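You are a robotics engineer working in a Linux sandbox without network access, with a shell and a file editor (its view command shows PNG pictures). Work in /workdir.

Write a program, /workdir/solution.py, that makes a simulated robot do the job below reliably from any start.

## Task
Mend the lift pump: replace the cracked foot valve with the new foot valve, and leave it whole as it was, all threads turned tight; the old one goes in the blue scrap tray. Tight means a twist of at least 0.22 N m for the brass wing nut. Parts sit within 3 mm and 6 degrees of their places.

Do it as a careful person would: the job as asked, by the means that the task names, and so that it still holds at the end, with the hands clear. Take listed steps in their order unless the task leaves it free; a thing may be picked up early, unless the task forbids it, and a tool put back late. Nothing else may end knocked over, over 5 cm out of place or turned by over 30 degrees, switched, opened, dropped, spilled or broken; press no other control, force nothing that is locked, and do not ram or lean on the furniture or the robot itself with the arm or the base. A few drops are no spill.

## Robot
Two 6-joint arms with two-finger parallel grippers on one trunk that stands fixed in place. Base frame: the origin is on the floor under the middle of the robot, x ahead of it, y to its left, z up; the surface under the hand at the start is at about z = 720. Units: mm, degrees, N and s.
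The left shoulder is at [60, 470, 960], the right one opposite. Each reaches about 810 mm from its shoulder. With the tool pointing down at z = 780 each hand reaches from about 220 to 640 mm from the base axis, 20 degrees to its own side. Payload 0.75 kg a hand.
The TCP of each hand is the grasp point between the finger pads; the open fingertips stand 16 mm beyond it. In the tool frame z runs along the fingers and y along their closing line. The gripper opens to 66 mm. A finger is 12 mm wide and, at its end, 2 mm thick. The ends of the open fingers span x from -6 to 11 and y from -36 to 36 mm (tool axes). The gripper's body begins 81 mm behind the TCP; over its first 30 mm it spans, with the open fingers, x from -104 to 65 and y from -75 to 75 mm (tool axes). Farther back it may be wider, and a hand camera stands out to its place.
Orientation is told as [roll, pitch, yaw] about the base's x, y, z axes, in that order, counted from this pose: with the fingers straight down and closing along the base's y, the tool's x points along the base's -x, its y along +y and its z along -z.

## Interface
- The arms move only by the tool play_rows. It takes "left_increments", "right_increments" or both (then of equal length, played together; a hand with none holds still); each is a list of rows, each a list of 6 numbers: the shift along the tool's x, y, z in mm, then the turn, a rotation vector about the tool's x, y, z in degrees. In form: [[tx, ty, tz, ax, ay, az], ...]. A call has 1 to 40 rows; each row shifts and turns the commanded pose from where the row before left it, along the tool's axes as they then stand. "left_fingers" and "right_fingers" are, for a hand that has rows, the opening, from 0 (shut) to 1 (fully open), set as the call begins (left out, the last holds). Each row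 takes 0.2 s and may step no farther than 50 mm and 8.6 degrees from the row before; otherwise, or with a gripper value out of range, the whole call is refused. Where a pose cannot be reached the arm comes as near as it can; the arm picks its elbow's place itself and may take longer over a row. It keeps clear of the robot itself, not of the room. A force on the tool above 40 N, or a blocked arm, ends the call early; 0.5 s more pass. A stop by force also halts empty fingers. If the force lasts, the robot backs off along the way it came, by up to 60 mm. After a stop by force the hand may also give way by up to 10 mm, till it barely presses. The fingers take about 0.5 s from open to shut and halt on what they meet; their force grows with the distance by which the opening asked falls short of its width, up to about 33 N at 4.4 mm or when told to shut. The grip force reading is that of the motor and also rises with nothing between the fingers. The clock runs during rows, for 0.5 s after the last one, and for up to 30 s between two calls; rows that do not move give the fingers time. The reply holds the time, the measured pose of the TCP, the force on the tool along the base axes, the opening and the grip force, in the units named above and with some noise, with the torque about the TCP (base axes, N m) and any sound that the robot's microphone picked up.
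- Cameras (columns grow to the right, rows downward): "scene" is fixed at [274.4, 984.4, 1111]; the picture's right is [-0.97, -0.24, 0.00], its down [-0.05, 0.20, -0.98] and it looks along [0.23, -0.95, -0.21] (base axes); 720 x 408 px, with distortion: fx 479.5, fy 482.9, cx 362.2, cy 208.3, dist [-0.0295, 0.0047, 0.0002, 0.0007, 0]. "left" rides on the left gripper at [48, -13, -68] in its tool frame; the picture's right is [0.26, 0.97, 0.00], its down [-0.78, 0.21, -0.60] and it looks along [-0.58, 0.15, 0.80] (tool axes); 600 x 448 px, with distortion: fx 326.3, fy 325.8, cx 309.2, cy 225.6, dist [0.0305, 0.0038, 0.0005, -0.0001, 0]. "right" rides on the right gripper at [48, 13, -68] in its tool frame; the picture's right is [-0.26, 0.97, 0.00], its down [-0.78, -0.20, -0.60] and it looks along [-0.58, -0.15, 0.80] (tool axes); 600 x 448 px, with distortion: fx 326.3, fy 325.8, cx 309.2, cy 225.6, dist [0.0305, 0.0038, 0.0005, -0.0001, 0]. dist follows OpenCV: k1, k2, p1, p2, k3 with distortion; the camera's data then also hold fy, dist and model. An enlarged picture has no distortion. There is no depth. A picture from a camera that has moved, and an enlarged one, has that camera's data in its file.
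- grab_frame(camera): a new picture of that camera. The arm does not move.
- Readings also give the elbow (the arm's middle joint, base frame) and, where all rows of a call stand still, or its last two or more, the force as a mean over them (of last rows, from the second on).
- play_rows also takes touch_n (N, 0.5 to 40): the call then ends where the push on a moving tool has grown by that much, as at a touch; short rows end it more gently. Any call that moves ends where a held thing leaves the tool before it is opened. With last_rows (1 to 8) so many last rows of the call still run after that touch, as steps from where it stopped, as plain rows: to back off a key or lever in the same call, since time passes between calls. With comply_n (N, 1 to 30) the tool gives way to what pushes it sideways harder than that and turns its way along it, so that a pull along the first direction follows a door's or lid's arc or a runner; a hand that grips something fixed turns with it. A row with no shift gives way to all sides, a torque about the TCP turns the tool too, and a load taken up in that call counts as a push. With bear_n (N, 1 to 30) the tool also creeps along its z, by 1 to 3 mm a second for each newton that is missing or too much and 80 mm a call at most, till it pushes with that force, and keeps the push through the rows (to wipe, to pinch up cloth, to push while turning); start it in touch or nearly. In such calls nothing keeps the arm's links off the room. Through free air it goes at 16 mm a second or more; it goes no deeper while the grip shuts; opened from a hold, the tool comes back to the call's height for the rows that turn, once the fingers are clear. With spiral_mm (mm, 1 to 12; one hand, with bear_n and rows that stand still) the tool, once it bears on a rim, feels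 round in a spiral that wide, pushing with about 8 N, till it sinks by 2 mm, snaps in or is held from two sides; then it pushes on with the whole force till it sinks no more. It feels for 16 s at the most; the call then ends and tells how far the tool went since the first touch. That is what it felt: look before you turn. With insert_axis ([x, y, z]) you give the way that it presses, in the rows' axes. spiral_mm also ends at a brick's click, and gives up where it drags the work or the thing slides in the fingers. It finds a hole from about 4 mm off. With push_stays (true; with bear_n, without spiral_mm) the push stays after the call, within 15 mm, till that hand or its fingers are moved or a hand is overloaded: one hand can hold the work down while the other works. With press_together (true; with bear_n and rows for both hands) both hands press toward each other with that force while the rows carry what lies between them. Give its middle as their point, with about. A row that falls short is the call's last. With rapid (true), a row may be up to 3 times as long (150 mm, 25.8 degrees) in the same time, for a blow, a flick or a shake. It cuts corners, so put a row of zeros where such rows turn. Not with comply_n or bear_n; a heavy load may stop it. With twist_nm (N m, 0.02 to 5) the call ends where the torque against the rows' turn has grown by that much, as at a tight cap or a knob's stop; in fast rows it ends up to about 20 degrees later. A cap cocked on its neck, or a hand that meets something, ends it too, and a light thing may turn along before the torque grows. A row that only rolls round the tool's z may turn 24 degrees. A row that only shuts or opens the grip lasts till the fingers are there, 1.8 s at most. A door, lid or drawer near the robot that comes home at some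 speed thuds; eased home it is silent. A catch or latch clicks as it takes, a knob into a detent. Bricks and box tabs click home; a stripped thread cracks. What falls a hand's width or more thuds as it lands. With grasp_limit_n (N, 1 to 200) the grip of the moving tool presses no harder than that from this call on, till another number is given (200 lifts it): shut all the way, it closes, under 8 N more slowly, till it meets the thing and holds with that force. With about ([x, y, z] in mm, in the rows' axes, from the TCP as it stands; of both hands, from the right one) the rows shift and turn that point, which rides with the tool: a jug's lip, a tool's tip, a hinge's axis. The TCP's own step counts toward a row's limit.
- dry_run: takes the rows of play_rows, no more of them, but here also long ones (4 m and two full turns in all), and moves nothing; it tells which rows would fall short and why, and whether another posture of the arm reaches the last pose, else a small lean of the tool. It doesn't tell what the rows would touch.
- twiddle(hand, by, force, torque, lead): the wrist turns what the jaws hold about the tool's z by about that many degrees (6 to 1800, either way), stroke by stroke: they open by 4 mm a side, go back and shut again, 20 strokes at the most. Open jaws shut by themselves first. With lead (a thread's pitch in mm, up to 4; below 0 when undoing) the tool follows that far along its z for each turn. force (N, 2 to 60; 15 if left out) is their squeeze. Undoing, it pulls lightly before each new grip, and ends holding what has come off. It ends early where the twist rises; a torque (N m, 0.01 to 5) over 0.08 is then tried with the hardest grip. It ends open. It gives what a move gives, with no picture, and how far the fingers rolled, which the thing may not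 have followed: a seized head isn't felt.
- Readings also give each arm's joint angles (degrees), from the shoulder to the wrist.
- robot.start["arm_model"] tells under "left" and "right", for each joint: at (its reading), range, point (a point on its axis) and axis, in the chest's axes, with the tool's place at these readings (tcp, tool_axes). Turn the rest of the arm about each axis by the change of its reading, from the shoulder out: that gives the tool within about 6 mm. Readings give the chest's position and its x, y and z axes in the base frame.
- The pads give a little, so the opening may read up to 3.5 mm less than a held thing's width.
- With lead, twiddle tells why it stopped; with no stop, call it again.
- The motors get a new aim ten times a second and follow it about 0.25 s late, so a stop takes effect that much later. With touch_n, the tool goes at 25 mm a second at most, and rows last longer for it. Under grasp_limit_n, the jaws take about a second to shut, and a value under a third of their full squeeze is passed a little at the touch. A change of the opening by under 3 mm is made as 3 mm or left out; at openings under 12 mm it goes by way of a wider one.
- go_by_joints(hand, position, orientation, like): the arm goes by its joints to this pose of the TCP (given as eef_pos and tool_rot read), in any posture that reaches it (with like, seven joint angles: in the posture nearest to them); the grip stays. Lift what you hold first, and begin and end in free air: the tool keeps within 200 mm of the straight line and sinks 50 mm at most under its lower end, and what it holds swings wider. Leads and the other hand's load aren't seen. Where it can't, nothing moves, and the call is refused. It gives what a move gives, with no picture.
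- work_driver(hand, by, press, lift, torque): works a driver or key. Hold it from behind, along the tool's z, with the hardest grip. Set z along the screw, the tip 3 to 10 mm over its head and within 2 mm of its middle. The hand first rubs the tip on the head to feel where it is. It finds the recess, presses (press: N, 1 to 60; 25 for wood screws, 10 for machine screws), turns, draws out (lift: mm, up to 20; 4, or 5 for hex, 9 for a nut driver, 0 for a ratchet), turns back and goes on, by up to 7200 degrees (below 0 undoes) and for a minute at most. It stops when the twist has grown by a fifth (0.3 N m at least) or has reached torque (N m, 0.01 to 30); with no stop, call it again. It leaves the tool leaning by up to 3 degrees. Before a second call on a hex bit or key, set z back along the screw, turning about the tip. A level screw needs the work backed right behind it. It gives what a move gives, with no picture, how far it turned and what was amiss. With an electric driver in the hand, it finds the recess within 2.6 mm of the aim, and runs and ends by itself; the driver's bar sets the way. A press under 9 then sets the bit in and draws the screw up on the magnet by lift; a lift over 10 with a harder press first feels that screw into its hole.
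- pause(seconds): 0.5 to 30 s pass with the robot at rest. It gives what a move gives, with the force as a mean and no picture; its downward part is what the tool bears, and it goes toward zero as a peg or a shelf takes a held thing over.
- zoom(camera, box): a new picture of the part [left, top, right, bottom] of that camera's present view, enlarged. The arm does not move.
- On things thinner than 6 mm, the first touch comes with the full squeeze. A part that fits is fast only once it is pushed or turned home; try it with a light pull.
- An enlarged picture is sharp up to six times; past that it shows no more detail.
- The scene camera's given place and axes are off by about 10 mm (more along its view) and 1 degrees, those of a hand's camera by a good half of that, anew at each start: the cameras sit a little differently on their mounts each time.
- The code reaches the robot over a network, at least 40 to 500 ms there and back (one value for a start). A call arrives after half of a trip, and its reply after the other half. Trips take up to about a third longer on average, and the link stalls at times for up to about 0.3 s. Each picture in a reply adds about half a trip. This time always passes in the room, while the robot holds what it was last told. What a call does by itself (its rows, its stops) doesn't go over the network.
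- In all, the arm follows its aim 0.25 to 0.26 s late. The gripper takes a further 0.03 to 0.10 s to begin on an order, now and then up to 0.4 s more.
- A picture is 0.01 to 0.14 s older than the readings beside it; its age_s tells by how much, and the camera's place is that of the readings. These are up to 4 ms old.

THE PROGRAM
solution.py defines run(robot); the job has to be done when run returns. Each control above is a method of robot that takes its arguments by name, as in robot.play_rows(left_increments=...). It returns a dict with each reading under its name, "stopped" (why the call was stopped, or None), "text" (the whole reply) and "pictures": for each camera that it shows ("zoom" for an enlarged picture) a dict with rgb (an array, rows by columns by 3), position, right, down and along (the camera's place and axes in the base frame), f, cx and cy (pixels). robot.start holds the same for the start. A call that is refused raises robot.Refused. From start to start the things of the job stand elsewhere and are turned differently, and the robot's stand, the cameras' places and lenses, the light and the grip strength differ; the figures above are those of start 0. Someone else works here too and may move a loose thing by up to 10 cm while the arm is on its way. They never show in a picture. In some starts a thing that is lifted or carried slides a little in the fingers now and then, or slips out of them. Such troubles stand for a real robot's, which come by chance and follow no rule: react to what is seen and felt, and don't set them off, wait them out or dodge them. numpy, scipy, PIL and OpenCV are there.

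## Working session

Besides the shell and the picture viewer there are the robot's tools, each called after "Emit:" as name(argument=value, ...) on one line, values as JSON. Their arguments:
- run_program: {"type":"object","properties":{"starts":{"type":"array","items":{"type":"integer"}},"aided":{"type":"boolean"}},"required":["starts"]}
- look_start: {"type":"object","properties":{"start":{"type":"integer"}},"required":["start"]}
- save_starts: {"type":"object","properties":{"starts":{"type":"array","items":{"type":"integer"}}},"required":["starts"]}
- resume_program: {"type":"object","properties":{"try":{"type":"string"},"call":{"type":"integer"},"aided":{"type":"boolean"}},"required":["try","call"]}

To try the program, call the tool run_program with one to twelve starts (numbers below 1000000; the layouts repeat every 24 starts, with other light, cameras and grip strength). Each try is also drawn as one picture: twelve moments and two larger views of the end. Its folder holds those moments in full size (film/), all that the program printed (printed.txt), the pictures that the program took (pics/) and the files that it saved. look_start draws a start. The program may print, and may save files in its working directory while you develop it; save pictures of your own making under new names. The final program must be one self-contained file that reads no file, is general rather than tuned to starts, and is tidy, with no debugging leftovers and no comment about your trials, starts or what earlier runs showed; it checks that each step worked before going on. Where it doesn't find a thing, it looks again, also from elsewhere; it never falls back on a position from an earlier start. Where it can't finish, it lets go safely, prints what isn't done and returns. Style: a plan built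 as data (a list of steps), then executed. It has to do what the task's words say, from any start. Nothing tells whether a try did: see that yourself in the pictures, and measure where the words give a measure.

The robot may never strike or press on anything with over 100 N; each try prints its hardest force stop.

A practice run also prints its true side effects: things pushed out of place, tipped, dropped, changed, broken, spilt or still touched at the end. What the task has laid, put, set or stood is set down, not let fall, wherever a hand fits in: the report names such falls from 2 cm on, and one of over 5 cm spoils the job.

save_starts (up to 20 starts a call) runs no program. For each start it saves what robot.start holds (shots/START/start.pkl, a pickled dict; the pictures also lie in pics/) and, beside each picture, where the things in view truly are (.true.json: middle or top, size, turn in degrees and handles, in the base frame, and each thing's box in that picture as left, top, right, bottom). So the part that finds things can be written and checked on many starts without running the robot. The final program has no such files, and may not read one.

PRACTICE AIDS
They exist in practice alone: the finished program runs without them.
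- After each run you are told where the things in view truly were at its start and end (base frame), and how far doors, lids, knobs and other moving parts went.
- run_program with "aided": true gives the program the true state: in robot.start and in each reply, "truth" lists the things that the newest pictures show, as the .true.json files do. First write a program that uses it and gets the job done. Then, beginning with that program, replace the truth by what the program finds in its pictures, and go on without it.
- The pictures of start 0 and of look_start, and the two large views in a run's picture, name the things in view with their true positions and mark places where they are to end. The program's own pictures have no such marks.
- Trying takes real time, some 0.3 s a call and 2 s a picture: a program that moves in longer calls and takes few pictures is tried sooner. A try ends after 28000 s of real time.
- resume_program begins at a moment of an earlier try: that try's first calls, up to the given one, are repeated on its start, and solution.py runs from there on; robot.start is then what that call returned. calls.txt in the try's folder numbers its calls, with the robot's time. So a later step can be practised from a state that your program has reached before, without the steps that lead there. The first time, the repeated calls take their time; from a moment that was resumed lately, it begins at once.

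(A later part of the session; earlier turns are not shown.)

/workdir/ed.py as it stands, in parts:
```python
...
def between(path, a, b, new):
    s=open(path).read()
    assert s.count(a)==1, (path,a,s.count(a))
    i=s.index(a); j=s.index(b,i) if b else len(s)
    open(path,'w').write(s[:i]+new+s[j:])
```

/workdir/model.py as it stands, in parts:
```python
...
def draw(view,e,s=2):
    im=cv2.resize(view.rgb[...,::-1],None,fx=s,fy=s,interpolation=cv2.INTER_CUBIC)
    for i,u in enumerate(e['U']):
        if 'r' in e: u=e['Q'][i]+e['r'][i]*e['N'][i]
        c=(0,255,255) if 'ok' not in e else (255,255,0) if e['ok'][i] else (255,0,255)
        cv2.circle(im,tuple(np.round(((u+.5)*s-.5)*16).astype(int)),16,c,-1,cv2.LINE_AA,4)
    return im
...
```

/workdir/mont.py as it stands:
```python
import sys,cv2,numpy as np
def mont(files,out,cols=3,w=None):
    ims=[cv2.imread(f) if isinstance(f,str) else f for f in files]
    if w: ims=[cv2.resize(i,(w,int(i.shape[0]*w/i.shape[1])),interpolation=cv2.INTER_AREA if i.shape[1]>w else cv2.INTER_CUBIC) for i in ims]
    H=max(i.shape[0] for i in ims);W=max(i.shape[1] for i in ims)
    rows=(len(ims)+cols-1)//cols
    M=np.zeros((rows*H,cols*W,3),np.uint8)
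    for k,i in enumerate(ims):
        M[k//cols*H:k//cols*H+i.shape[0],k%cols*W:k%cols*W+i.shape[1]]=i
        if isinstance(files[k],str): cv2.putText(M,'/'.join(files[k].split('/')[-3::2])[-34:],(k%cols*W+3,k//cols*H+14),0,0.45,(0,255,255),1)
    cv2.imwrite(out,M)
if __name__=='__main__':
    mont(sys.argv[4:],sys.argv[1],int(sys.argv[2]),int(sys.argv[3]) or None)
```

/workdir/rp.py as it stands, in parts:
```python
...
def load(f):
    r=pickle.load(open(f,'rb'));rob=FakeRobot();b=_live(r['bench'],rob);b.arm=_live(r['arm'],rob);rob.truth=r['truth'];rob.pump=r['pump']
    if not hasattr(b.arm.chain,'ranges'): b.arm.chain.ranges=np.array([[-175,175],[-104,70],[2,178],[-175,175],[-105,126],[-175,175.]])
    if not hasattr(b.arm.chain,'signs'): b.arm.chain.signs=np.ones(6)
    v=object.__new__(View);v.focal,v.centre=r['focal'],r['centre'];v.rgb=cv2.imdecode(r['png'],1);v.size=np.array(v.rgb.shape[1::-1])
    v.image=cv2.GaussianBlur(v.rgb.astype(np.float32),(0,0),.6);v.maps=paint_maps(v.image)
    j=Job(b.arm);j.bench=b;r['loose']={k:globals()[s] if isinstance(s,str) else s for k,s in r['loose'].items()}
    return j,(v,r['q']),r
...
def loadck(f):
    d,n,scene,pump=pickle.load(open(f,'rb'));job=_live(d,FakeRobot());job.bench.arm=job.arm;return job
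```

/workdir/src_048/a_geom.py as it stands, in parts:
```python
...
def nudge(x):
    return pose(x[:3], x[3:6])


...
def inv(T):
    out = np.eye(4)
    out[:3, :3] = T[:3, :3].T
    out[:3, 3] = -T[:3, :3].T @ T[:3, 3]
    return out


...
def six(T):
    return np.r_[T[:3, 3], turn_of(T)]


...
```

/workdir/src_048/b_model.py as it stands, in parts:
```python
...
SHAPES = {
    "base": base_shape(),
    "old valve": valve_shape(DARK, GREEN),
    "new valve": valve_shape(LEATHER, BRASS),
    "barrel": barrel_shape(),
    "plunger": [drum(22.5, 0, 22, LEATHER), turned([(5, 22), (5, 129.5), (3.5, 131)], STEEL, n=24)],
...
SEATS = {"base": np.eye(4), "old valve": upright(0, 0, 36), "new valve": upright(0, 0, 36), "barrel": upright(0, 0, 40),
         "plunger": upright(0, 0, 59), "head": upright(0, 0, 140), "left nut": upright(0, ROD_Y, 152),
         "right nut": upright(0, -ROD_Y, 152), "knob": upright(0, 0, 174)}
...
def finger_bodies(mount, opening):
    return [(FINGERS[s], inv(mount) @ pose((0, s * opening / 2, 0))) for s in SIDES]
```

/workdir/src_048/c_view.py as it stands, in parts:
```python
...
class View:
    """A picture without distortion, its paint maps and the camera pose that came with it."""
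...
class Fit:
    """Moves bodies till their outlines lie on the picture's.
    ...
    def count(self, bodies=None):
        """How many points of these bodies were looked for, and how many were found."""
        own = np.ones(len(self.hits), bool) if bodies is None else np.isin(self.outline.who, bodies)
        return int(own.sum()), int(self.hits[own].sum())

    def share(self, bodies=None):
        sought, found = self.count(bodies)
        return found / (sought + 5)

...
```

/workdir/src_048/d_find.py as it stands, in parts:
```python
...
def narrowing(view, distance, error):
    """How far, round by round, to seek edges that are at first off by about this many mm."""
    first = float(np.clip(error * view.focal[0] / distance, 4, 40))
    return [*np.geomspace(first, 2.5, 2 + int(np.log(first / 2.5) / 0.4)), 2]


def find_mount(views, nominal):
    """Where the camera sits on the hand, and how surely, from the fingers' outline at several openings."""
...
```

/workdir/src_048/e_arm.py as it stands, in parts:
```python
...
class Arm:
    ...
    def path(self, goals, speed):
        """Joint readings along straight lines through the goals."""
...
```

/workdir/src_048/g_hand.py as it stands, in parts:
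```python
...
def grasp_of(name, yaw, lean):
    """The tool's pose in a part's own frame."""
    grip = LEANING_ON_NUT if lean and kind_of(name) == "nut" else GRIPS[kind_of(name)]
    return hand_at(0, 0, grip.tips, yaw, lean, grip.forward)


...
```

View /workdir/v/c1.png

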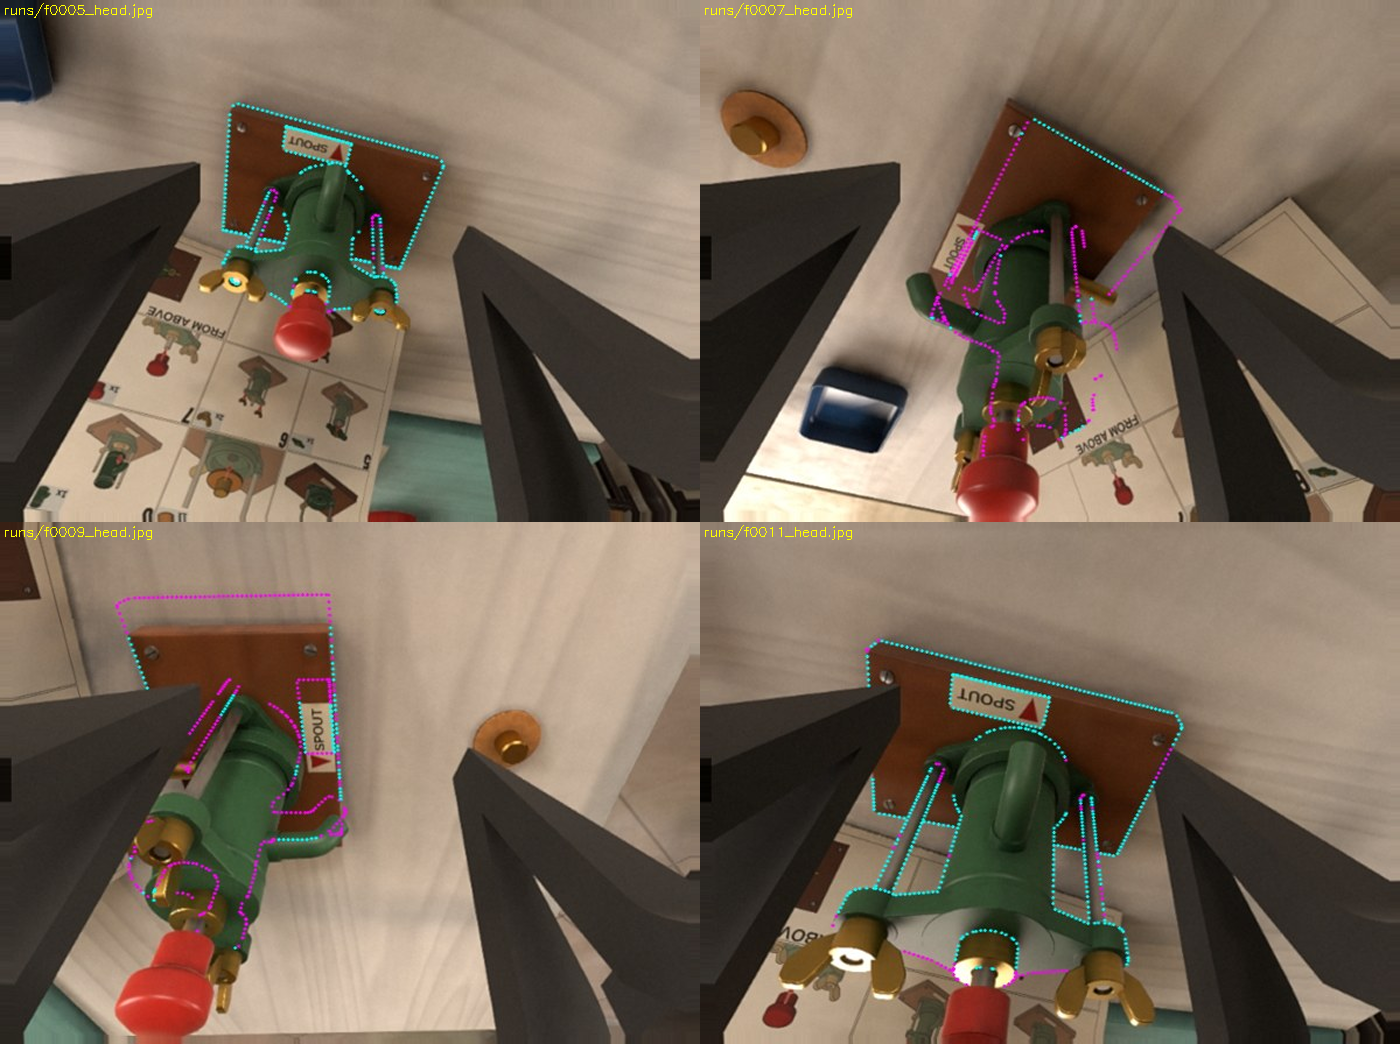

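```bash
cd /workdir && cat rp.py; ls runs/049_start95/look*.pkl | head -5
```

```text
# offline replay helpers
import sys,glob,pickle
src=open('/workdir/solution.py').read();exec(src)
RECORD=False
class FakeRobot:
    n=0;truth={};pump=None
def load(f):
    r=pickle.load(open(f,'rb'));rob=FakeRobot();b=_live(r['bench'],rob);b.arm=_live(r['arm'],rob);rob.truth=r['truth'];rob.pump=r['pump']
    if not hasattr(b.arm.chain,'ranges'): b.arm.chain.ranges=np.array([[-175,175],[-104,70],[2,178],[-175,175],[-105,126],[-175,175.]])
    if not hasattr(b.arm.chain,'signs'): b.arm.chain.signs=np.ones(6)
    v=object.__new__(View);v.focal,v.centre=r['focal'],r['centre'];v.rgb=cv2.imdecode(r['png'],1);v.size=np.array(v.rgb.shape[1::-1])
    v.image=cv2.GaussianBlur(v.rgb.astype(np.float32),(0,0),.6);v.maps=paint_maps(v.image)
    j=Job(b.arm);j.bench=b;r['loose']={k:globals()[s] if isinstance(s,str) else s for k,s in r['loose'].items()}
    return j,(v,r['q']),r
Bench.look=_look;Bench.fit=_fit
def loadck(f):
    d,n,scene,pump=pickle.load(open(f,'rb'));job=_live(d,FakeRobot());job.bench.arm=job.arm;return job
runs/049_start95/look0005_1.pkl
runs/049_start95/look0007_2.pkl
runs/049_start95/look0009_3.pkl
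runs/049_start95/look0011_4.pkl
runs/049_start95/look0020_5.pkl
```

```bash
cd /workdir && cat > x1.py <<'E'
from rp import *
import glob
# mount0 and final calibration of many runs
rows=[]
for d in sorted(glob.glob('runs/04[679]_*')):
    try:
        j=loadck(d+'/ck_7.pkl')
    except Exception as e:
        j=loadck(d+'/ck_fail0_0.pkl')
    c=j.arm.calibration
    print(d[5:],'m0',six(inv(j.arm.given_mount)@c.mount0),'dm',c.x[c.MOUNT],'zeros',c.x[c.ZEROS],'sag',c.x[c.SAG])
E
python x1.py
```

```text
046_start271 m0 [ 5.49  1.24 -4.64  0.2  -0.33  0.04] dm [-0.16 -0.01 -0.21 -0.05  0.1   0.01] zeros [ 0.71 -0.66 -1.18 -0.98 -0.98] sag [ 0.1   0.14 -0.13]
046_start67 m0 [ 8.88 -3.2  10.56 -0.38  0.44 -0.31] dm [ 0.01 -0.15 -0.02 -0.15 -0.01 -0.01] zeros [ 0.09 -0.23 -0.9   0.6   1.53] sag [ 0.17 -0.07 -0.05]
046_start69 m0 [ 0.35  7.13  5.62 -0.77  0.27 -0.26] dm [ 0.14 -0.07 -0.04 -0.07 -0.1  -0.04] zeros [-0.22  0.39  0.41  0.56 -0.15] sag [ 0.02 -0.05  0.1 ]
046_start70 m0 [-1.37 -1.76  1.52  0.17  0.08  0.06] dm [-0.01 -0.17 -0.02 -0.14 -0.   -0.02] zeros [ 0.09 -0.37  1.51 -1.79 -1.98] sag [ 0.1   0.11 -0.08]
046_start72 m0 [ 2.85 -3.75  4.9   0.98  0.59 -0.45] dm [-0.13 -0.18 -0.04 -0.16  0.09 -0.01] zeros [ 0.08 -0.33 -2.33 -0.65  0.64] sag [ 0.01 -0.03 -0.01]
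046_start73 m0 [-0.58 -0.47 -5.24  0.57  0.33  0.55] dm [-0.25 -0.21  0.02 -0.15  0.15 -0.  ] zeros [ 0.14 -0.66  0.59  0.22 -0.28] sag [ 0.26  0.12 -0.03]
046_start74 m0 [ 4.23 -4.6  -2.36  0.98  0.23  0.29] dm [ 0.18 -0.22 -0.08 -0.19 -0.11 -0.01] zeros [-0.08  0.06  1.77  0.52 -1.54] sag [-0.01  0.19  0.01]
046_start75 m0 [-0.59 -7.    3.86  0.4  -0.18 -0.36] dm [-0.07 -0.22 -0.01 -0.19  0.04 -0.02] zeros [ 0.04  0.2  -0.74 -1.03 -1.23] sag [ 0.18 -0.11 -0.08]
046_start76 m0 [ 4.6  -3.86  2.21 -0.02  0.33 -0.12] dm [-0.15 -0.27  0.   -0.22  0.1  -0.  ] zeros [-0.05 -0.32 -0.28  0.08 -0.59] sag [ 0.16  0.02 -0.02]
046_start77 m0 [-6.1  -2.57 -2.59  0.63 -0.36  0.54] dm [-0.08 -0.13  0.03 -0.1   0.06  0.01] zeros [ 0.22 -0.4   4.25  0.21  2.04] sag [ 0.13  0.21 -0.04]
046_start78 m0 [ 2.8  -2.14 -4.07  0.87  0.25  0.54] dm [-0.15 -0.14 -0.06 -0.11  0.09 -0.01] zeros [ 0.08 -0.17 -1.3  -1.11  0.27] sag [ 0.12  0.16 -0.04]
046_start80 m0 [ 1.59  1.35  1.63  0.13  0.3  -0.21] dm [-0.08 -0.16 -0.   -0.12  0.05 -0.01] zeros [ 0.13 -0.03 -1.03  2.3   5.2 ] sag [ 0.06  0.21 -0.01]
047_start295 m0 [-0.98 -0.63 -6.36  0.24  0.23 -0.1 ] dm [ 0.01 -0.41 -0.04 -0.31  0.01  0.03] zeros [ 0.64 -0.66 -1.11 -0.9  -0.89] sag [ 0.13  0.1  -0.12]
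047_start81 m0 [-0.09  4.21  0.64 -0.44  0.24  0.08] dm [-0.03 -0.01 -0.04 -0.01  0.03  0.01] zeros [ 0.   -0.69  3.59  0.3  -2.64] sag [ 0.2   0.02 -0.01]
047_start82 m0 [ 2.85  4.37 13.06  0.1  -0.02 -1.  ] dm [ 0.14 -0.09 -0.02 -0.08 -0.11 -0.03] zeros [-0.18 -0.09 -1.9   0.62  1.41] sag [ 0.18  0.15 -0.04]
047_start83 m0 [0.51 5.   4.88 0.37 0.61 0.12] dm [-0.17 -0.08 -0.03 -0.07  0.12  0.02] zeros [-0.13  0.23  0.84  0.41 -1.57] sag [ 0.18  0.14 -0.11]
047_start84 m0 [-1.16  0.8   5.58  0.74 -0.05  0.03] dm [-0.06 -0.19 -0.   -0.16  0.04 -0.  ] zeros [0.04 0.09 0.44 0.7  0.25] sag [ 0.09  0.29 -0.04]
047_start85 m0 [ 3.34 -4.67  5.34  0.32 -0.1  -0.07] dm [-0.06 -0.26 -0.   -0.23  0.04 -0.01] zeros [-0.02  0.11 -0.43 -0.33  1.61] sag [0.18 0.05 0.01]
047_start86 m0 [ 1.03 -1.68  5.04 -0.17 -0.    0.18] dm [-0.1  -0.2  -0.01 -0.17  0.07 -0.  ] zeros [ 0.29 -0.49 -7.92 -2.54  1.03] sag [-0.04  0.33 -0.01]
047_start87 m0 [-1.93  0.45 -8.37  0.09  0.08  0.34] dm [ 0.11 -0.17 -0.09 -0.14 -0.08 -0.03] zeros [ 0.04 -0.16  2.86  2.47 -1.99] sag [ 0.11  0.18 -0.05]
047_start88 m0 [  0.72  -1.63 -10.71   0.71  -0.12  -0.32] dm [ 0.19 -0.05 -0.09 -0.05 -0.11 -0.01] zeros [ 0.15 -1.02  3.72  0.67 -4.23] sag [ 0.19  0.08 -0.  ]
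047_start89 m0 [ 0.59 -1.85 -4.28  0.67  0.16 -0.06] dm [-0.02 -0.07 -0.07 -0.07  0.01 -0.  ] zeros [ 0.06 -0.55 -0.97  0.64 -1.9 ] sag [ 0.1   0.   -0.08]
047_start90 m0 [-0.05  0.53 -2.31  0.16  0.41  0.22] dm [-0.14 -0.18 -0.   -0.14  0.09 -0.01] zeros [-0.24  0.28  3.12 -0.92 -0.21] sag [ 0.12  0.03 -0.01]
047_start91 m0 [-1.03  5.86  7.44 -0.29 -0.16  0.16] dm [ 0.   -0.1  -0.02 -0.09 -0.   -0.01] zeros [-0.08 -0.13 -0.85  0.63  1.55] sag [ 0.3  0.  -0. ]
049_start100 m0 [ 4.81 -3.4  -1.43 -0.21  0.09  0.24] dm [-0.08 -0.24 -0.06 -0.2   0.05 -0.01] zeros [-0.19 -0.36 -0.29  0.05 -0.5 ] sag [ 0.04 -0.09 -0.01]
049_start1008 m0 [ 5.64  4.16 -1.51 -0.19  0.05 -0.4 ] dm [-0.03 -0.22 -0.03 -0.17  0.02 -0.  ] zeros [-0.04 -0.25 -2.39 -0.69  0.67] sag [ 0.03 -0.04 -0.02]
049_start1012 m0 [-2.41 -1.47  9.64 -0.16  0.12 -0.77] dm [-0.15 -0.23  0.03 -0.19  0.1  -0.  ] zeros [-0.06 -0.19 -0.17 -0.11 -0.55] sag [ 0.12 -0.02 -0.09]
049_start1014 m0 [ 2.64  2.86 -1.13 -0.36  0.28  0.11] dm [ 0.07 -0.16 -0.06 -0.14 -0.05 -0.03] zeros [-0.05  0.02 -1.28 -1.11  0.33] sag [ 0.19  0.29 -0.04]
049_start1016 m0 [ 3.14  2.18 -2.78  0.02 -0.03 -0.11] dm [ 0.14 -0.15 -0.05 -0.12 -0.09 -0.03] zeros [ 0.1  -0.25 -1.15  2.47  5.32] sag [ 0.07  0.13 -0.15]
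049_start92 m0 [ 2.6  -1.92  0.2   0.18  0.34 -0.08] dm [-0.09  0.02 -0.1   0.    0.07  0.02] zeros [-0.41  0.12 -3.18  0.29  3.09] sag [ 0.36 -0.02 -0.05]
049_start93 m0 [ 0.68 -0.82 -7.19  0.5  -0.45  0.52] dm [ 0.24 -0.11 -0.16 -0.12 -0.15 -0.04] zeros [-0.47  0.79  0.44  0.5  -0.19] sag [-0.04  0.3  -0.02]
049_start94 m0 [-6.03 -0.82  5.13 -0.26  0.09 -0.59] dm [ 0.   -0.13 -0.04 -0.12 -0.01 -0.02] zeros [-0.02 -0.32  1.49 -1.94 -1.94] sag [ 0.08  0.04 -0.14]
049_start95 m0 [ -3.22 -10.3   30.42  -0.26  -0.05   0.33] dm [ 0.23  0.19 -0.2   0.06 -0.13  0.13] zeros [-1.51 -1.17  0.28  1.54 -1.7 ] sag [0.19 0.19 0.01]
049_start96 m0 [ 2.41 -4.54  2.47  0.32  0.25  0.27] dm [-0.16 -0.19 -0.06 -0.17  0.11 -0.01] zeros [-0.03 -0.23 -2.41 -0.8   0.59] sag [ 0.04 -0.07 -0.01]
049_start97 m0 [ 2.92 -0.29 -5.02 -0.39  0.5   0.44] dm [-0.1  -0.16 -0.05 -0.13  0.06 -0.01] zeros [-0.06 -0.48  0.44  0.14 -0.08] sag [ 0.26  0.21 -0.  ]
049_start99 m0 [ 2.21  5.73 -4.83  0.69  0.34 -0.51] dm [ 0.04 -0.05 -0.06 -0.05 -0.02 -0.01] zeros [-0.02  0.27 -0.6  -0.82 -1.43] sag [0.2  0.13 0.03]
```

```bash
cd /workdir && head -12 runs/049_start95/log.txt | cut -c1-200; cat > x2.py <<'E'
from rp import *
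import json
def pic(f):
    j=json.load(open(f[:-3]+'json'));j['rgb']=cv2.imread(f)[...,::-1];return View(j)
d='runs/049_start95';fs=sorted(glob.glob(d+'/pics/*_left.png'))[1:3]
j=loadck(d+'/ck_0.pkl');nom=j.arm.given_mount
views=[(pic(fs[0]),66.),(pic(fs[1]),24.)]
root=np.diag([5, 5, 9, 0.45, 0.45, 0.45]);ims=[]
for view,op in views:
    fits=[]
    for x in [np.array([x, 0, z, 0, 0, 0]) for x in (0, -1.3, 1.3) for z in (0, -1.2, 1.2)]:
        f=Fit(view,lambda x:finger_bodies(nom@nudge(root@x),op),2,x,narrowing(view,80,9));print(x,root@f.x,f.count());fits.append(f)
    fits.sort(key=lambda f:-f.count()[1]);ims+=[draw(fits[0]),draw(fits[-1])]
cv2.imwrite('v/c1.png',np.vstack([np.hstack(ims[:2]),np.hstack(ims[2:])]))
E
python x2.py
```

```text
CKPT 0 call 0
===== 0 measure the pump real 0
[1] t=3 move<measure_pump<dev_run tips [-149.47   -0.46  280.61] yaw 0 q6 29 lean 0.3 lag [ 0.19 -0.25  0.32  0.35 -0.98  0.08] F [-8  4 -3] Tz -0.11 w 66.0
[3] t=5 grip<measure_pump<dev_run tips [-147.84   -0.44  280.51] yaw 0 q6 29 lean 0.5 lag [ 0.17 -0.26  0.31  0.6  -0.59  0.06] F [-5  3 -3] Tz -0.09 w 24.0
[5] t=7 grip<measure_pump<dev_run tips [-147.64   -0.63  280.53] yaw 0 q6 29 lean 0.6 lag [ 0.15 -0.27  0.33  0.61 -0.55  0.06] F [ 3 -2  2] Tz 0.03 w 66.0
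[5] LOOK measure_pump<dev_run<run<_run_code ['head', 'barrel', 'base'] cam [  1.54  15.9  -26.67  -0.44  -0.95  -0.34] {'head': (70, 64), 'barrel': (15, 15), 'base': (274, 253)} 0.1s
        head [ -0.13  -0.05 139.95  -0.03] tilt 0 [ 0. -0.]
        truth pump head [0. 0.] z [140. 164.] yaw 0.0 tilt 0
[6] t=12 move<travel<measure_pump tips [-59.92 131.57 224.01] yaw -75 q6 -67 lean 0.3 lag [-0.19  0.04  0.64  0.09 -0.26 -0.35] F [ 1 -1  3] Tz 0.1 w 66.0
[7] LOOK measure_pump<dev_run<run<_run_code [] cam [ 0.01 -0.08  0.09 -0.02 -0.01 -0.01] {'head': (77, 6), 'barrel': (45, 2), 'base': (225, 44)} 0.2s
        truth pump head [0. 0.] z [140. 164.] yaw 0.0 tilt 0
[8] t=20 move<travel<measure_pump tips [ -89.43 -110.56  224.3 ] yaw 75 q6 111 lean 0.6 lag [ 0.14 -0.53  0.57  0.38 -0.64  0.15] F [-9  9 -2] Tz -0.12 w 66.0
[0 0 0 0 0 0] [ 7.13 -1.64 -0.26 -0.08  0.3   0.39] (233, 233)
[ 0.   0.  -1.2  0.   0.   0. ] [ 7.14 -1.64 -0.26 -0.08  0.3   0.39] (233, 233)
[0.  0.  1.2 0.  0.  0. ] [ 7.14 -1.66 -0.26 -0.09  0.29  0.39] (234, 234)
[-1.3  0.   0.   0.   0.   0. ] [-6.28 -2.8   7.65 -0.23 -0.06  0.2 ] (255, 56)
[-1.3  0.  -1.2  0.   0.   0. ] [  2.79   2.74 -13.74   0.86   0.7   -1.3 ] (185, 104)
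[-1.3  0.   1.2  0.   0.   0. ] [ -3.22 -10.3   30.42  -0.26  -0.05   0.33] (376, 250)
[1.3 0.  0.  0.  0.  0. ] [ 7.14 -1.64 -0.27 -0.08  0.3   0.39] (233, 233)
[ 1.3  0.  -1.2  0.   0.   0. ] [ 7.14 -1.66 -0.25 -0.09  0.29  0.39] (233, 233)
[1.3 0.  1.2 0.  0.  0. ] [ 7.13 -1.64 -0.26 -0.08  0.3   0.39] (233, 233)
[0 0 0 0 0 0] [ 6.88 -1.82  0.7  -0.1   0.45  0.28] (216, 205)
[ 0.   0.  -1.2  0.   0.   0. ] [ 6.87 -1.82  0.7  -0.1   0.46  0.27] (216, 202)
[0.  0.  1.2 0.  0.  0. ] [ 6.89 -1.84  0.71 -0.11  0.44  0.28] (217, 206)
[-1.3  0.   0.   0.   0.   0. ] [-1.86  0.55  0.81 -0.13 -0.    0.06] (206, 30)
[-1.3  0.  -1.2  0.   0.   0. ] [ 6.88 -1.84  0.71 -0.11  0.45  0.27] (217, 205)
[-1.3  0.   1.2  0.   0.   0. ] [-1.89  0.58  0.74 -0.12 -0.    0.05] (206, 31)
[1.3 0.  0.  0.  0.  0. ] [ 6.86 -1.82  0.72 -0.1   0.46  0.27] (216, 205)
[ 1.3  0.  -1.2  0.   0.   0. ] [ 6.88 -1.83  0.7  -0.11  0.45  0.28] (217, 206)
[1.3 0.  1.2 0.  0.  0. ] [ 6.86 -1.83  0.71 -0.1   0.46  0.27] (216, 204)
```

View /workdir/v/c1.png

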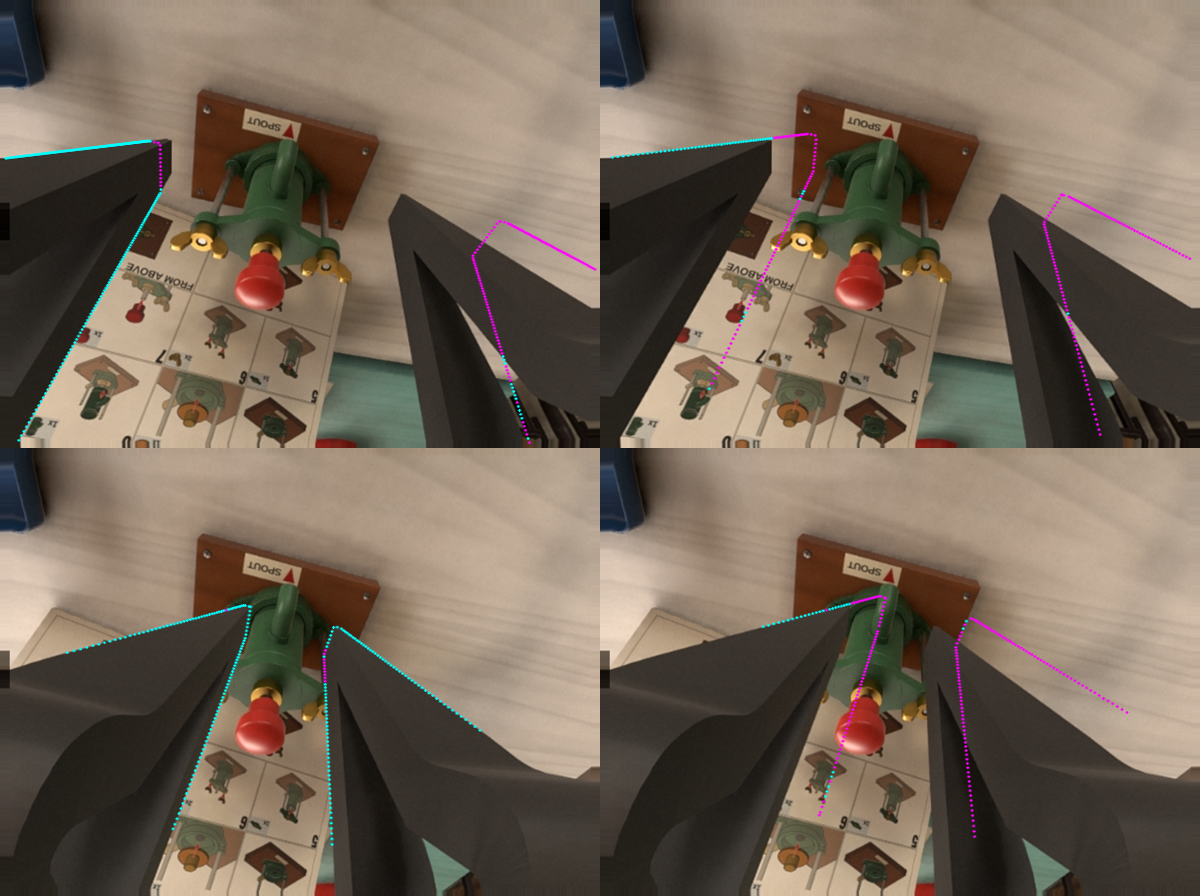

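```bash
cd /workdir && python - <<'E'
from ed import *
between('src/d_find.py','def find_mount(','WHOLE_PUMP =','''def find_mount(views, nominal):
    """Where the camera sits on the hand, and how surely, from both fingers' outline at several openings; or None."""
    mount, root = nominal, np.diag([5, 5, 9, 0.45, 0.45, 0.45])
    starts = [np.array([x, 0, z, 0, 0, 0]) for x in (0, -1.3, 1.3) for z in (0, -1.2, 1.2)]

    def worse_finger(fit):
        return min(fit.share([0]), fit.share([1]))

    for view, opening in views:
        def place(x):
            return finger_bodies(mount @ nudge(root @ x), opening)

        fit = max((Fit(view, place, 2, x, narrowing(view, 80, 9)) for x in starts), key=worse_finger)
        if worse_finger(fit) < 0.5:
            return None
        mount, root, starts = mount @ nudge(root @ fit.x), root @ np.linalg.cholesky(fit.cov), starts[:1]
    return mount, root @ root.T


''')
E
./mk.sh; cat > x3.py <<'E'
from rp import *
import json
def pic(f):
    j=json.load(open(f[:-3]+'json'));j['rgb']=cv2.imread(f)[...,::-1];return View(j)
shares=[]
_F=Fit.__init__
def init(s,*a): _F(s,*a);shares.append(min(s.share([0]),s.share([1])))
Fit.__init__=init
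noms={'left':loadck('runs/049_start95/ck_0.pkl').arm.given_mount,'right':loadck('runs/047_start295/ck_0.pkl').arm.given_mount}
out=[]
for d in sorted(glob.glob('runs/04[6789]_*')+glob.glob('runs/03[69]_*')):
    fs=sorted(f for f in glob.glob(d+'/pics/0*.png') if '/000' not in f)[:2]
    if len(fs)<2: continue
    hand=fs[0].split('_')[-1][:-4];nom=noms[hand]
    if os.path.exists(d+'/ck_0.pkl'): nom=loadck(d+'/ck_0.pkl').arm.given_mount
    shares.clear();m=find_mount([(pic(fs[0]),66.),(pic(fs[1]),24.)],nom)
    out.append((round(min(max(shares[:9]),shares[-1]),2),d[5:],m and np.round(six(inv(nom)@m[0])[:3]).tolist(),round(max(shares[:9]),2),round(shares[-1],2)))
for o in sorted(out)[:8]+[o for o in out if '95' in o[1]]: print(o)
print(len(out))
E
python x3.py
```

```text
(0.56, '039_start247', [4.0, -5.0, -8.0], 0.91, 0.56)
(0.57, '039_start223', [1.0, 2.0, -5.0], 0.92, 0.57)
(0.59, '049_start94', [-6.0, -1.0, 5.0], 0.96, 0.59)
(0.64, '049_start99', [2.0, 6.0, -5.0], 0.93, 0.64)
(0.65, '039_start68', [-1.0, 2.0, 3.0], 0.95, 0.65)
(0.66, '049_start92', [3.0, -2.0, 0.0], 0.89, 0.66)
(0.68, '046_start80', [2.0, 1.0, 2.0], 0.95, 0.68)
(0.69, '048_start1018', [4.0, -2.0, -3.0], 0.96, 0.69)
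(0.91, '047_start295', [-1.0, -1.0, -6.0], 0.95, 0.91)
(0.91, '049_start95', [7.0, -1.0, -0.0], 0.96, 0.91)
72
```

```bash
cd /workdir && python mont.py v/c2.png 3 600 $(ls runs/049_start{92,93,94,96,97,99,100}/z*dropped.png) $(ls runs/049_start1014/z*trouble.png | head -1); for s in 93 94 96 97 99 100; do echo == $s; tail -12 runs/049_start$s/log.txt | grep "truth pump\|truth new" | cut -c1-150; done
```

```text
== 93
        truth new foot valve [-166.   70.] z [ 0. 23.] yaw 119.0 tilt 0
        truth pump barrel [-33.   0.] z [ 48. 150.] yaw 0.0 tilt 1
        truth pump plunger [-12.  -1.] z [ 64. 197.] yaw 0.0 tilt 2
        truth pump head [-13.  -1.] z [159. 189.] yaw -1.0 tilt 6
== 94
        truth new foot valve [-185.  105.] z [ 0. 23.] yaw -171.0 tilt 0
        truth pump barrel [-41.   4.] z [ 42. 157.] yaw -24.0 tilt 8
        truth pump plunger [-25.  -8.] z [ 64. 204.] yaw -24.0 tilt 9
        truth pump head [-29. -10.] z [142. 184.] yaw -22.0 tilt 8
== 96
        truth new foot valve [-183.   42.] z [ 0. 23.] yaw 63.0 tilt 0
        truth pump barrel [-158.  -52.] z [-5. 68.] yaw -153.0 tilt 90
        truth pump plunger [-181.  -84.] z [ 1. 54.] yaw -156.0 tilt 90
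        truth pump head [-223. -100.] z [-19.  75.] yaw -155.0 tilt 90
== 97
        truth new foot valve [-141.   99.] z [ 0. 23.] yaw -163.0 tilt 0
        truth pump barrel [-148.  -15.] z [-19.  61.] yaw 22.0 tilt 90
        truth pump plunger [-173.  -35.] z [-1. 56.] yaw 6.0 tilt 89
        truth pump head [-211.  -42.] z [-19.  75.] yaw 8.0 tilt 90
== 99
        truth new foot valve [-122.   83.] z [ 0. 23.] yaw -176.0 tilt 0
        truth pump barrel [-170.   24.] z [-19.  61.] yaw 3.0 tilt 90
        truth pump plunger [-199.   14.] z [-1. 55.] yaw -14.0 tilt 89
        truth pump head [-242.   23.] z [-19.  75.] yaw -11.0 tilt 90
== 100
        truth new foot valve [-192.   17.] z [ 0. 23.] yaw -35.0 tilt 0
        truth pump barrel [-203.  -25.] z [-7. 73.] yaw -162.0 tilt 90
        truth pump head [-269.  -44.] z [-19.  75.] yaw 6.0 tilt 90
```

View /workdir/v/c2.png

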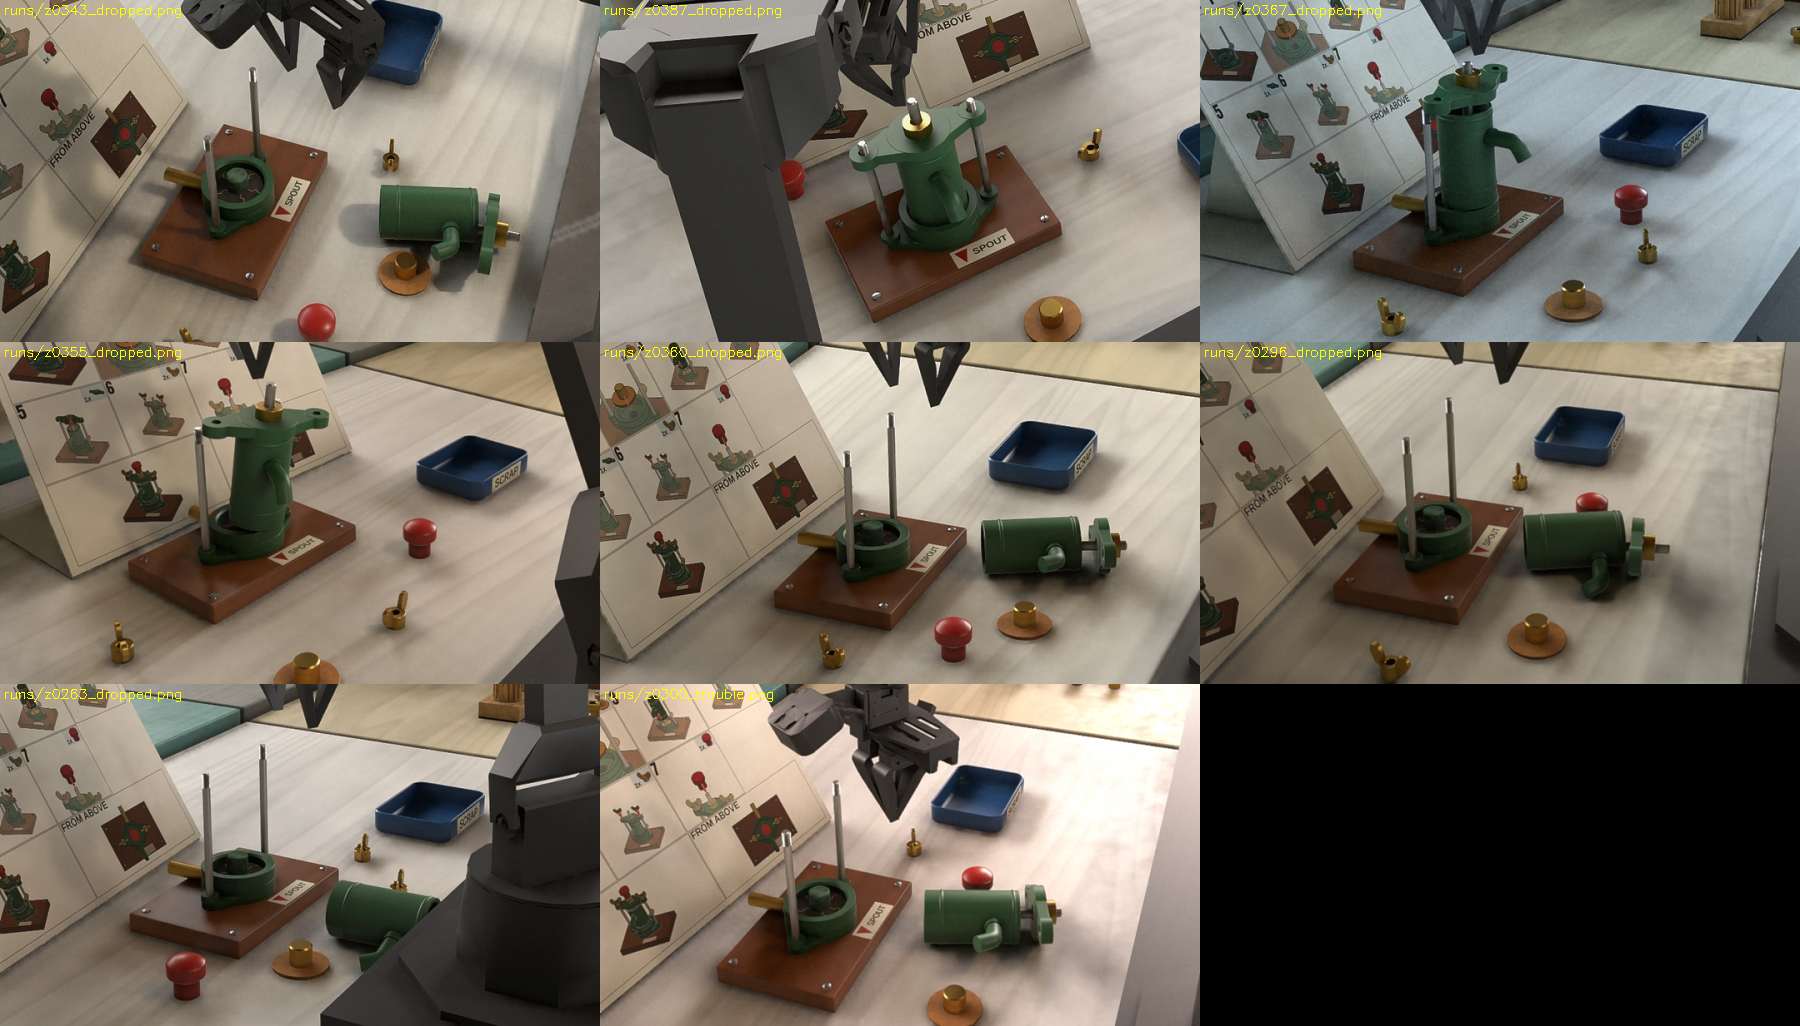

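```bash
cd /workdir && sed -i 's/if worse_finger(fit) < 0.5:/if worse_finger(fit) < 0.4:/' src/d_find.py && ./mk.sh
cat > x4.py <<'E'
from rp import *
import json
def pic(f):
    j=json.load(open(f[:-3]+'json'));j['rgb']=cv2.imread(f)[...,::-1];return View(j)
for s,n in ((1008,355),(1014,402)):
    d=f'runs/048_start{s}';nom=loadck(f'runs/049_start{s}/ck_0.pkl').arm.given_mount
    fs=sorted(f for f in glob.glob(d+'/pics/0*.png') if '/000' not in f)[:2]
    m=find_mount([(pic(fs[0]),66.),(pic(fs[1]),24.)],nom)[0];v=pic(f'{d}/pics/{n}_left.png')
    T0=inv(grasp_of('barrel',60,0));sp=np.array([2,1,5,1,3,4.])
    def place(x):
        T=inv(m)@T0@nudge(x*sp);return [(SHAPES[k],T@inv(SEATS['barrel'])@SEATS[k]) for k in ('barrel','head','plunger')]+finger_bodies(m,55)
    for z in (0,-1,-2):
        f=Fit(v,place,3,[0,0,z,0,0,0],narrowing(v,80,5));print(s,f.x*sp,f.count())
E
python x4.py; cat w3.py; python w3.py 046; python w3.py 047; python w3.py 049
```

```text
1008 [-0.64 -1.45 -1.68 -0.4  -0.31 -0.52] (464, 363)
1008 [-0.64 -1.46 -1.67 -0.41 -0.32 -0.53] (464, 363)
1008 [-0.63 -1.47 -1.67 -0.41 -0.32 -0.54] (462, 363)
1014 [ 1.73 -0.42  1.24 -0.46 -0.63 -0.56] (460, 326)
1014 [ 1.71 -0.4   1.25 -0.44 -0.62 -0.57] (453, 324)
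1014 [ 1.73 -0.36  1.24 -0.42 -0.63 -0.56] (456, 326)
import re,sys,glob
for d in sorted(sum((glob.glob(f'runs/{p}_*') for p in sys.argv[1:]),[])):
    L=open(d+'/log.txt').read().split('\n');out=[];yaw=None
    for i,l in enumerate(L):
        m=re.search(r'tips \[.*\] yaw (-?\d+) .* w ([\d.]+)',l)
        if m: yaw=int(m[1]);w=float(m[2])
        if 'LOOK check_hold' in l and "['barrel'" in l:
            f=lambda s:[float(x) for x in re.findall(r'-?\d+\.?\d*',s)]
            b=f(L[i+1]);h=f(L[i+2]) if L[i+2].strip().startswith('head') else None
            wr=lambda a:(a+180)%360-180
            tag=re.search(r'check_hold<(\w+)',l)[1][:4]
            if tag in('lift','pick','inse'): out.append(f"{tag} b{wr(yaw-b[3]):.0f} h{wr(yaw-h[3]) if h else 999:.0f} x{b[7]:.1f} z{b[9]:.0f} w{w}")
    print(d[5:],' | '.join(out))
046_start271 lift b59 h59 x11.9 z93 w55.5 | pick b60 h59 x12.3 z94 w55.5 | inse b61 h60 x11.8 z99 w55.5
046_start67 lift b60 h60 x2.2 z95 w55.6 | pick b59 h60 x3.5 z95 w55.6 | inse b59 h59 x3.6 z95 w55.6
046_start69 lift b60 h60 x3.1 z94 w55.5 | pick b59 h60 x2.1 z95 w55.5 | inse b59 h60 x1.1 z95 w55.5
046_start70 lift b60 h61 x2.6 z95 w55.6 | pick b-60 h-60 x2.9 z95 w55.6 | inse b-59 h-59 x1.6 z95 w55.6
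046_start72 lift b60 h60 x3.3 z96 w55.6 | pick b-59 h-59 x2.4 z94 w55.6 | pick b-60 h-65 x1.2 z95 w55.6 | inse b-59 h-59 x0.4 z94 w55.6
046_start73 lift b60 h60 x4.6 z95 w55.5 | pick b60 h60 x3.8 z96 w55.5 | inse b60 h60 x4.0 z96 w55.5
046_start74 lift b60 h60 x4.3 z95 w55.4 | pick b-60 h-61 x1.2 z94 w55.4 | inse b-59 h-60 x1.9 z94 w55.4
046_start75 lift b60 h61 x3.9 z95 w55.5 | pick b60 h61 x2.7 z96 w55.5 | inse b60 h60 x4.4 z96 w55.5
046_start76 lift b60 h60 x4.2 z97 w55.5 | pick b-59 h-60 x0.7 z95 w55.5 | inse b-60 h-60 x2.0 z96 w55.5
046_start77 lift b60 h59 x3.7 z93 w55.5 | pick b60 h60 x2.1 z94 w55.5 | inse b61 h61 x1.4 z94 w55.5
046_start78 lift b60 h60 x3.4 z96 w55.7 | pick b59 h60 x1.6 z94 w55.7 | inse b60 h60 x2.5 z94 w55.7
046_start80 lift b60 h60 x2.5 z96 w55.4 | pick b-60 h-60 x3.0 z96 w55.4 | inse b-59 h-59 x0.9 z95 w55.4
047_start295 lift b59 h59 x9.7 z93 w55.4 | pick b59 h59 x13.5 z94 w55.4 | inse b60 h60 x10.0 z94 w55.4
047_start81 lift b60 h60 x3.4 z95 w55.4 | pick b60 h61 x4.0 z94 w55.4 | inse b60 h60 x3.9 z94 w55.4
047_start82 lift b60 h60 x3.4 z94 w55.8 | pick b-60 h-59 x1.8 z93 w55.4 | inse b-60 h-59 x1.8 z93 w55.8
047_start83 lift b60 h61 x2.5 z96 w55.6 | pick b60 h62 x4.2 z95 w55.6 | inse b60 h61 x3.7 z95 w55.6
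047_start84 lift b60 h60 x2.9 z96 w55.4 | pick b-60 h999 x2.8 z95 w55.4 | inse b-60 h-60 x3.1 z95 w55.4
047_start85 lift b60 h60 x2.2 z93 w55.4 | pick b60 h61 x4.9 z95 w55.4 | inse b60 h60 x5.9 z95 w55.4
047_start86 lift b60 h60 x2.2 z96 w55.4 | pick b60 h60 x4.1 z95 w55.4 | inse b60 h60 x4.5 z95 w55.4
047_start87 lift b60 h61 x4.5 z94 w55.4 | pick b-60 h-60 x3.2 z96 w55.4 | inse b-59 h-60 x2.3 z96 w55.4
047_start88 lift b61 h61 x3.7 z96 w55.4 | pick b-59 h-59 x3.2 z94 w55.4 | inse b-59 h-59 x2.6 z93 w55.4
047_start89 lift b-60 h-60 x2.2 z95 w55.4 | pick b-60 h-59 x2.8 z94 w55.4 | inse b-60 h-60 x2.7 z94 w55.4
047_start90 lift b60 h60 x1.9 z95 w55.4 | pick b-60 h999 x2.5 z95 w55.4 | inse b-59 h-60 x2.3 z95 w55.4
047_start91 lift b59 h60 x2.5 z93 w55.5 | pick b60 h61 x4.1 z95 w55.5 | inse b60 h60 x4.7 z96 w55.5
049_start100 
049_start1008 lift b60 h60 x3.9 z94 w55.6
049_start1012 lift b-60 h-59 x1.8 z96 w55.5 | pick b-61 h999 x3.4 z96 w55.5 | inse b-60 h-60 x2.5 z96 w55.5
049_start1014 lift b61 h61 x3.8 z96 w55.4
049_start1016 lift b60 h61 x4.5 z94 w55.5 | pick b61 h62 x5.6 z95 w55.5 | inse b60 h61 x5.8 z95 w55.5
049_start92 
049_start93 
049_start94 
049_start95 
049_start96 
049_start97 
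049_start99 
```

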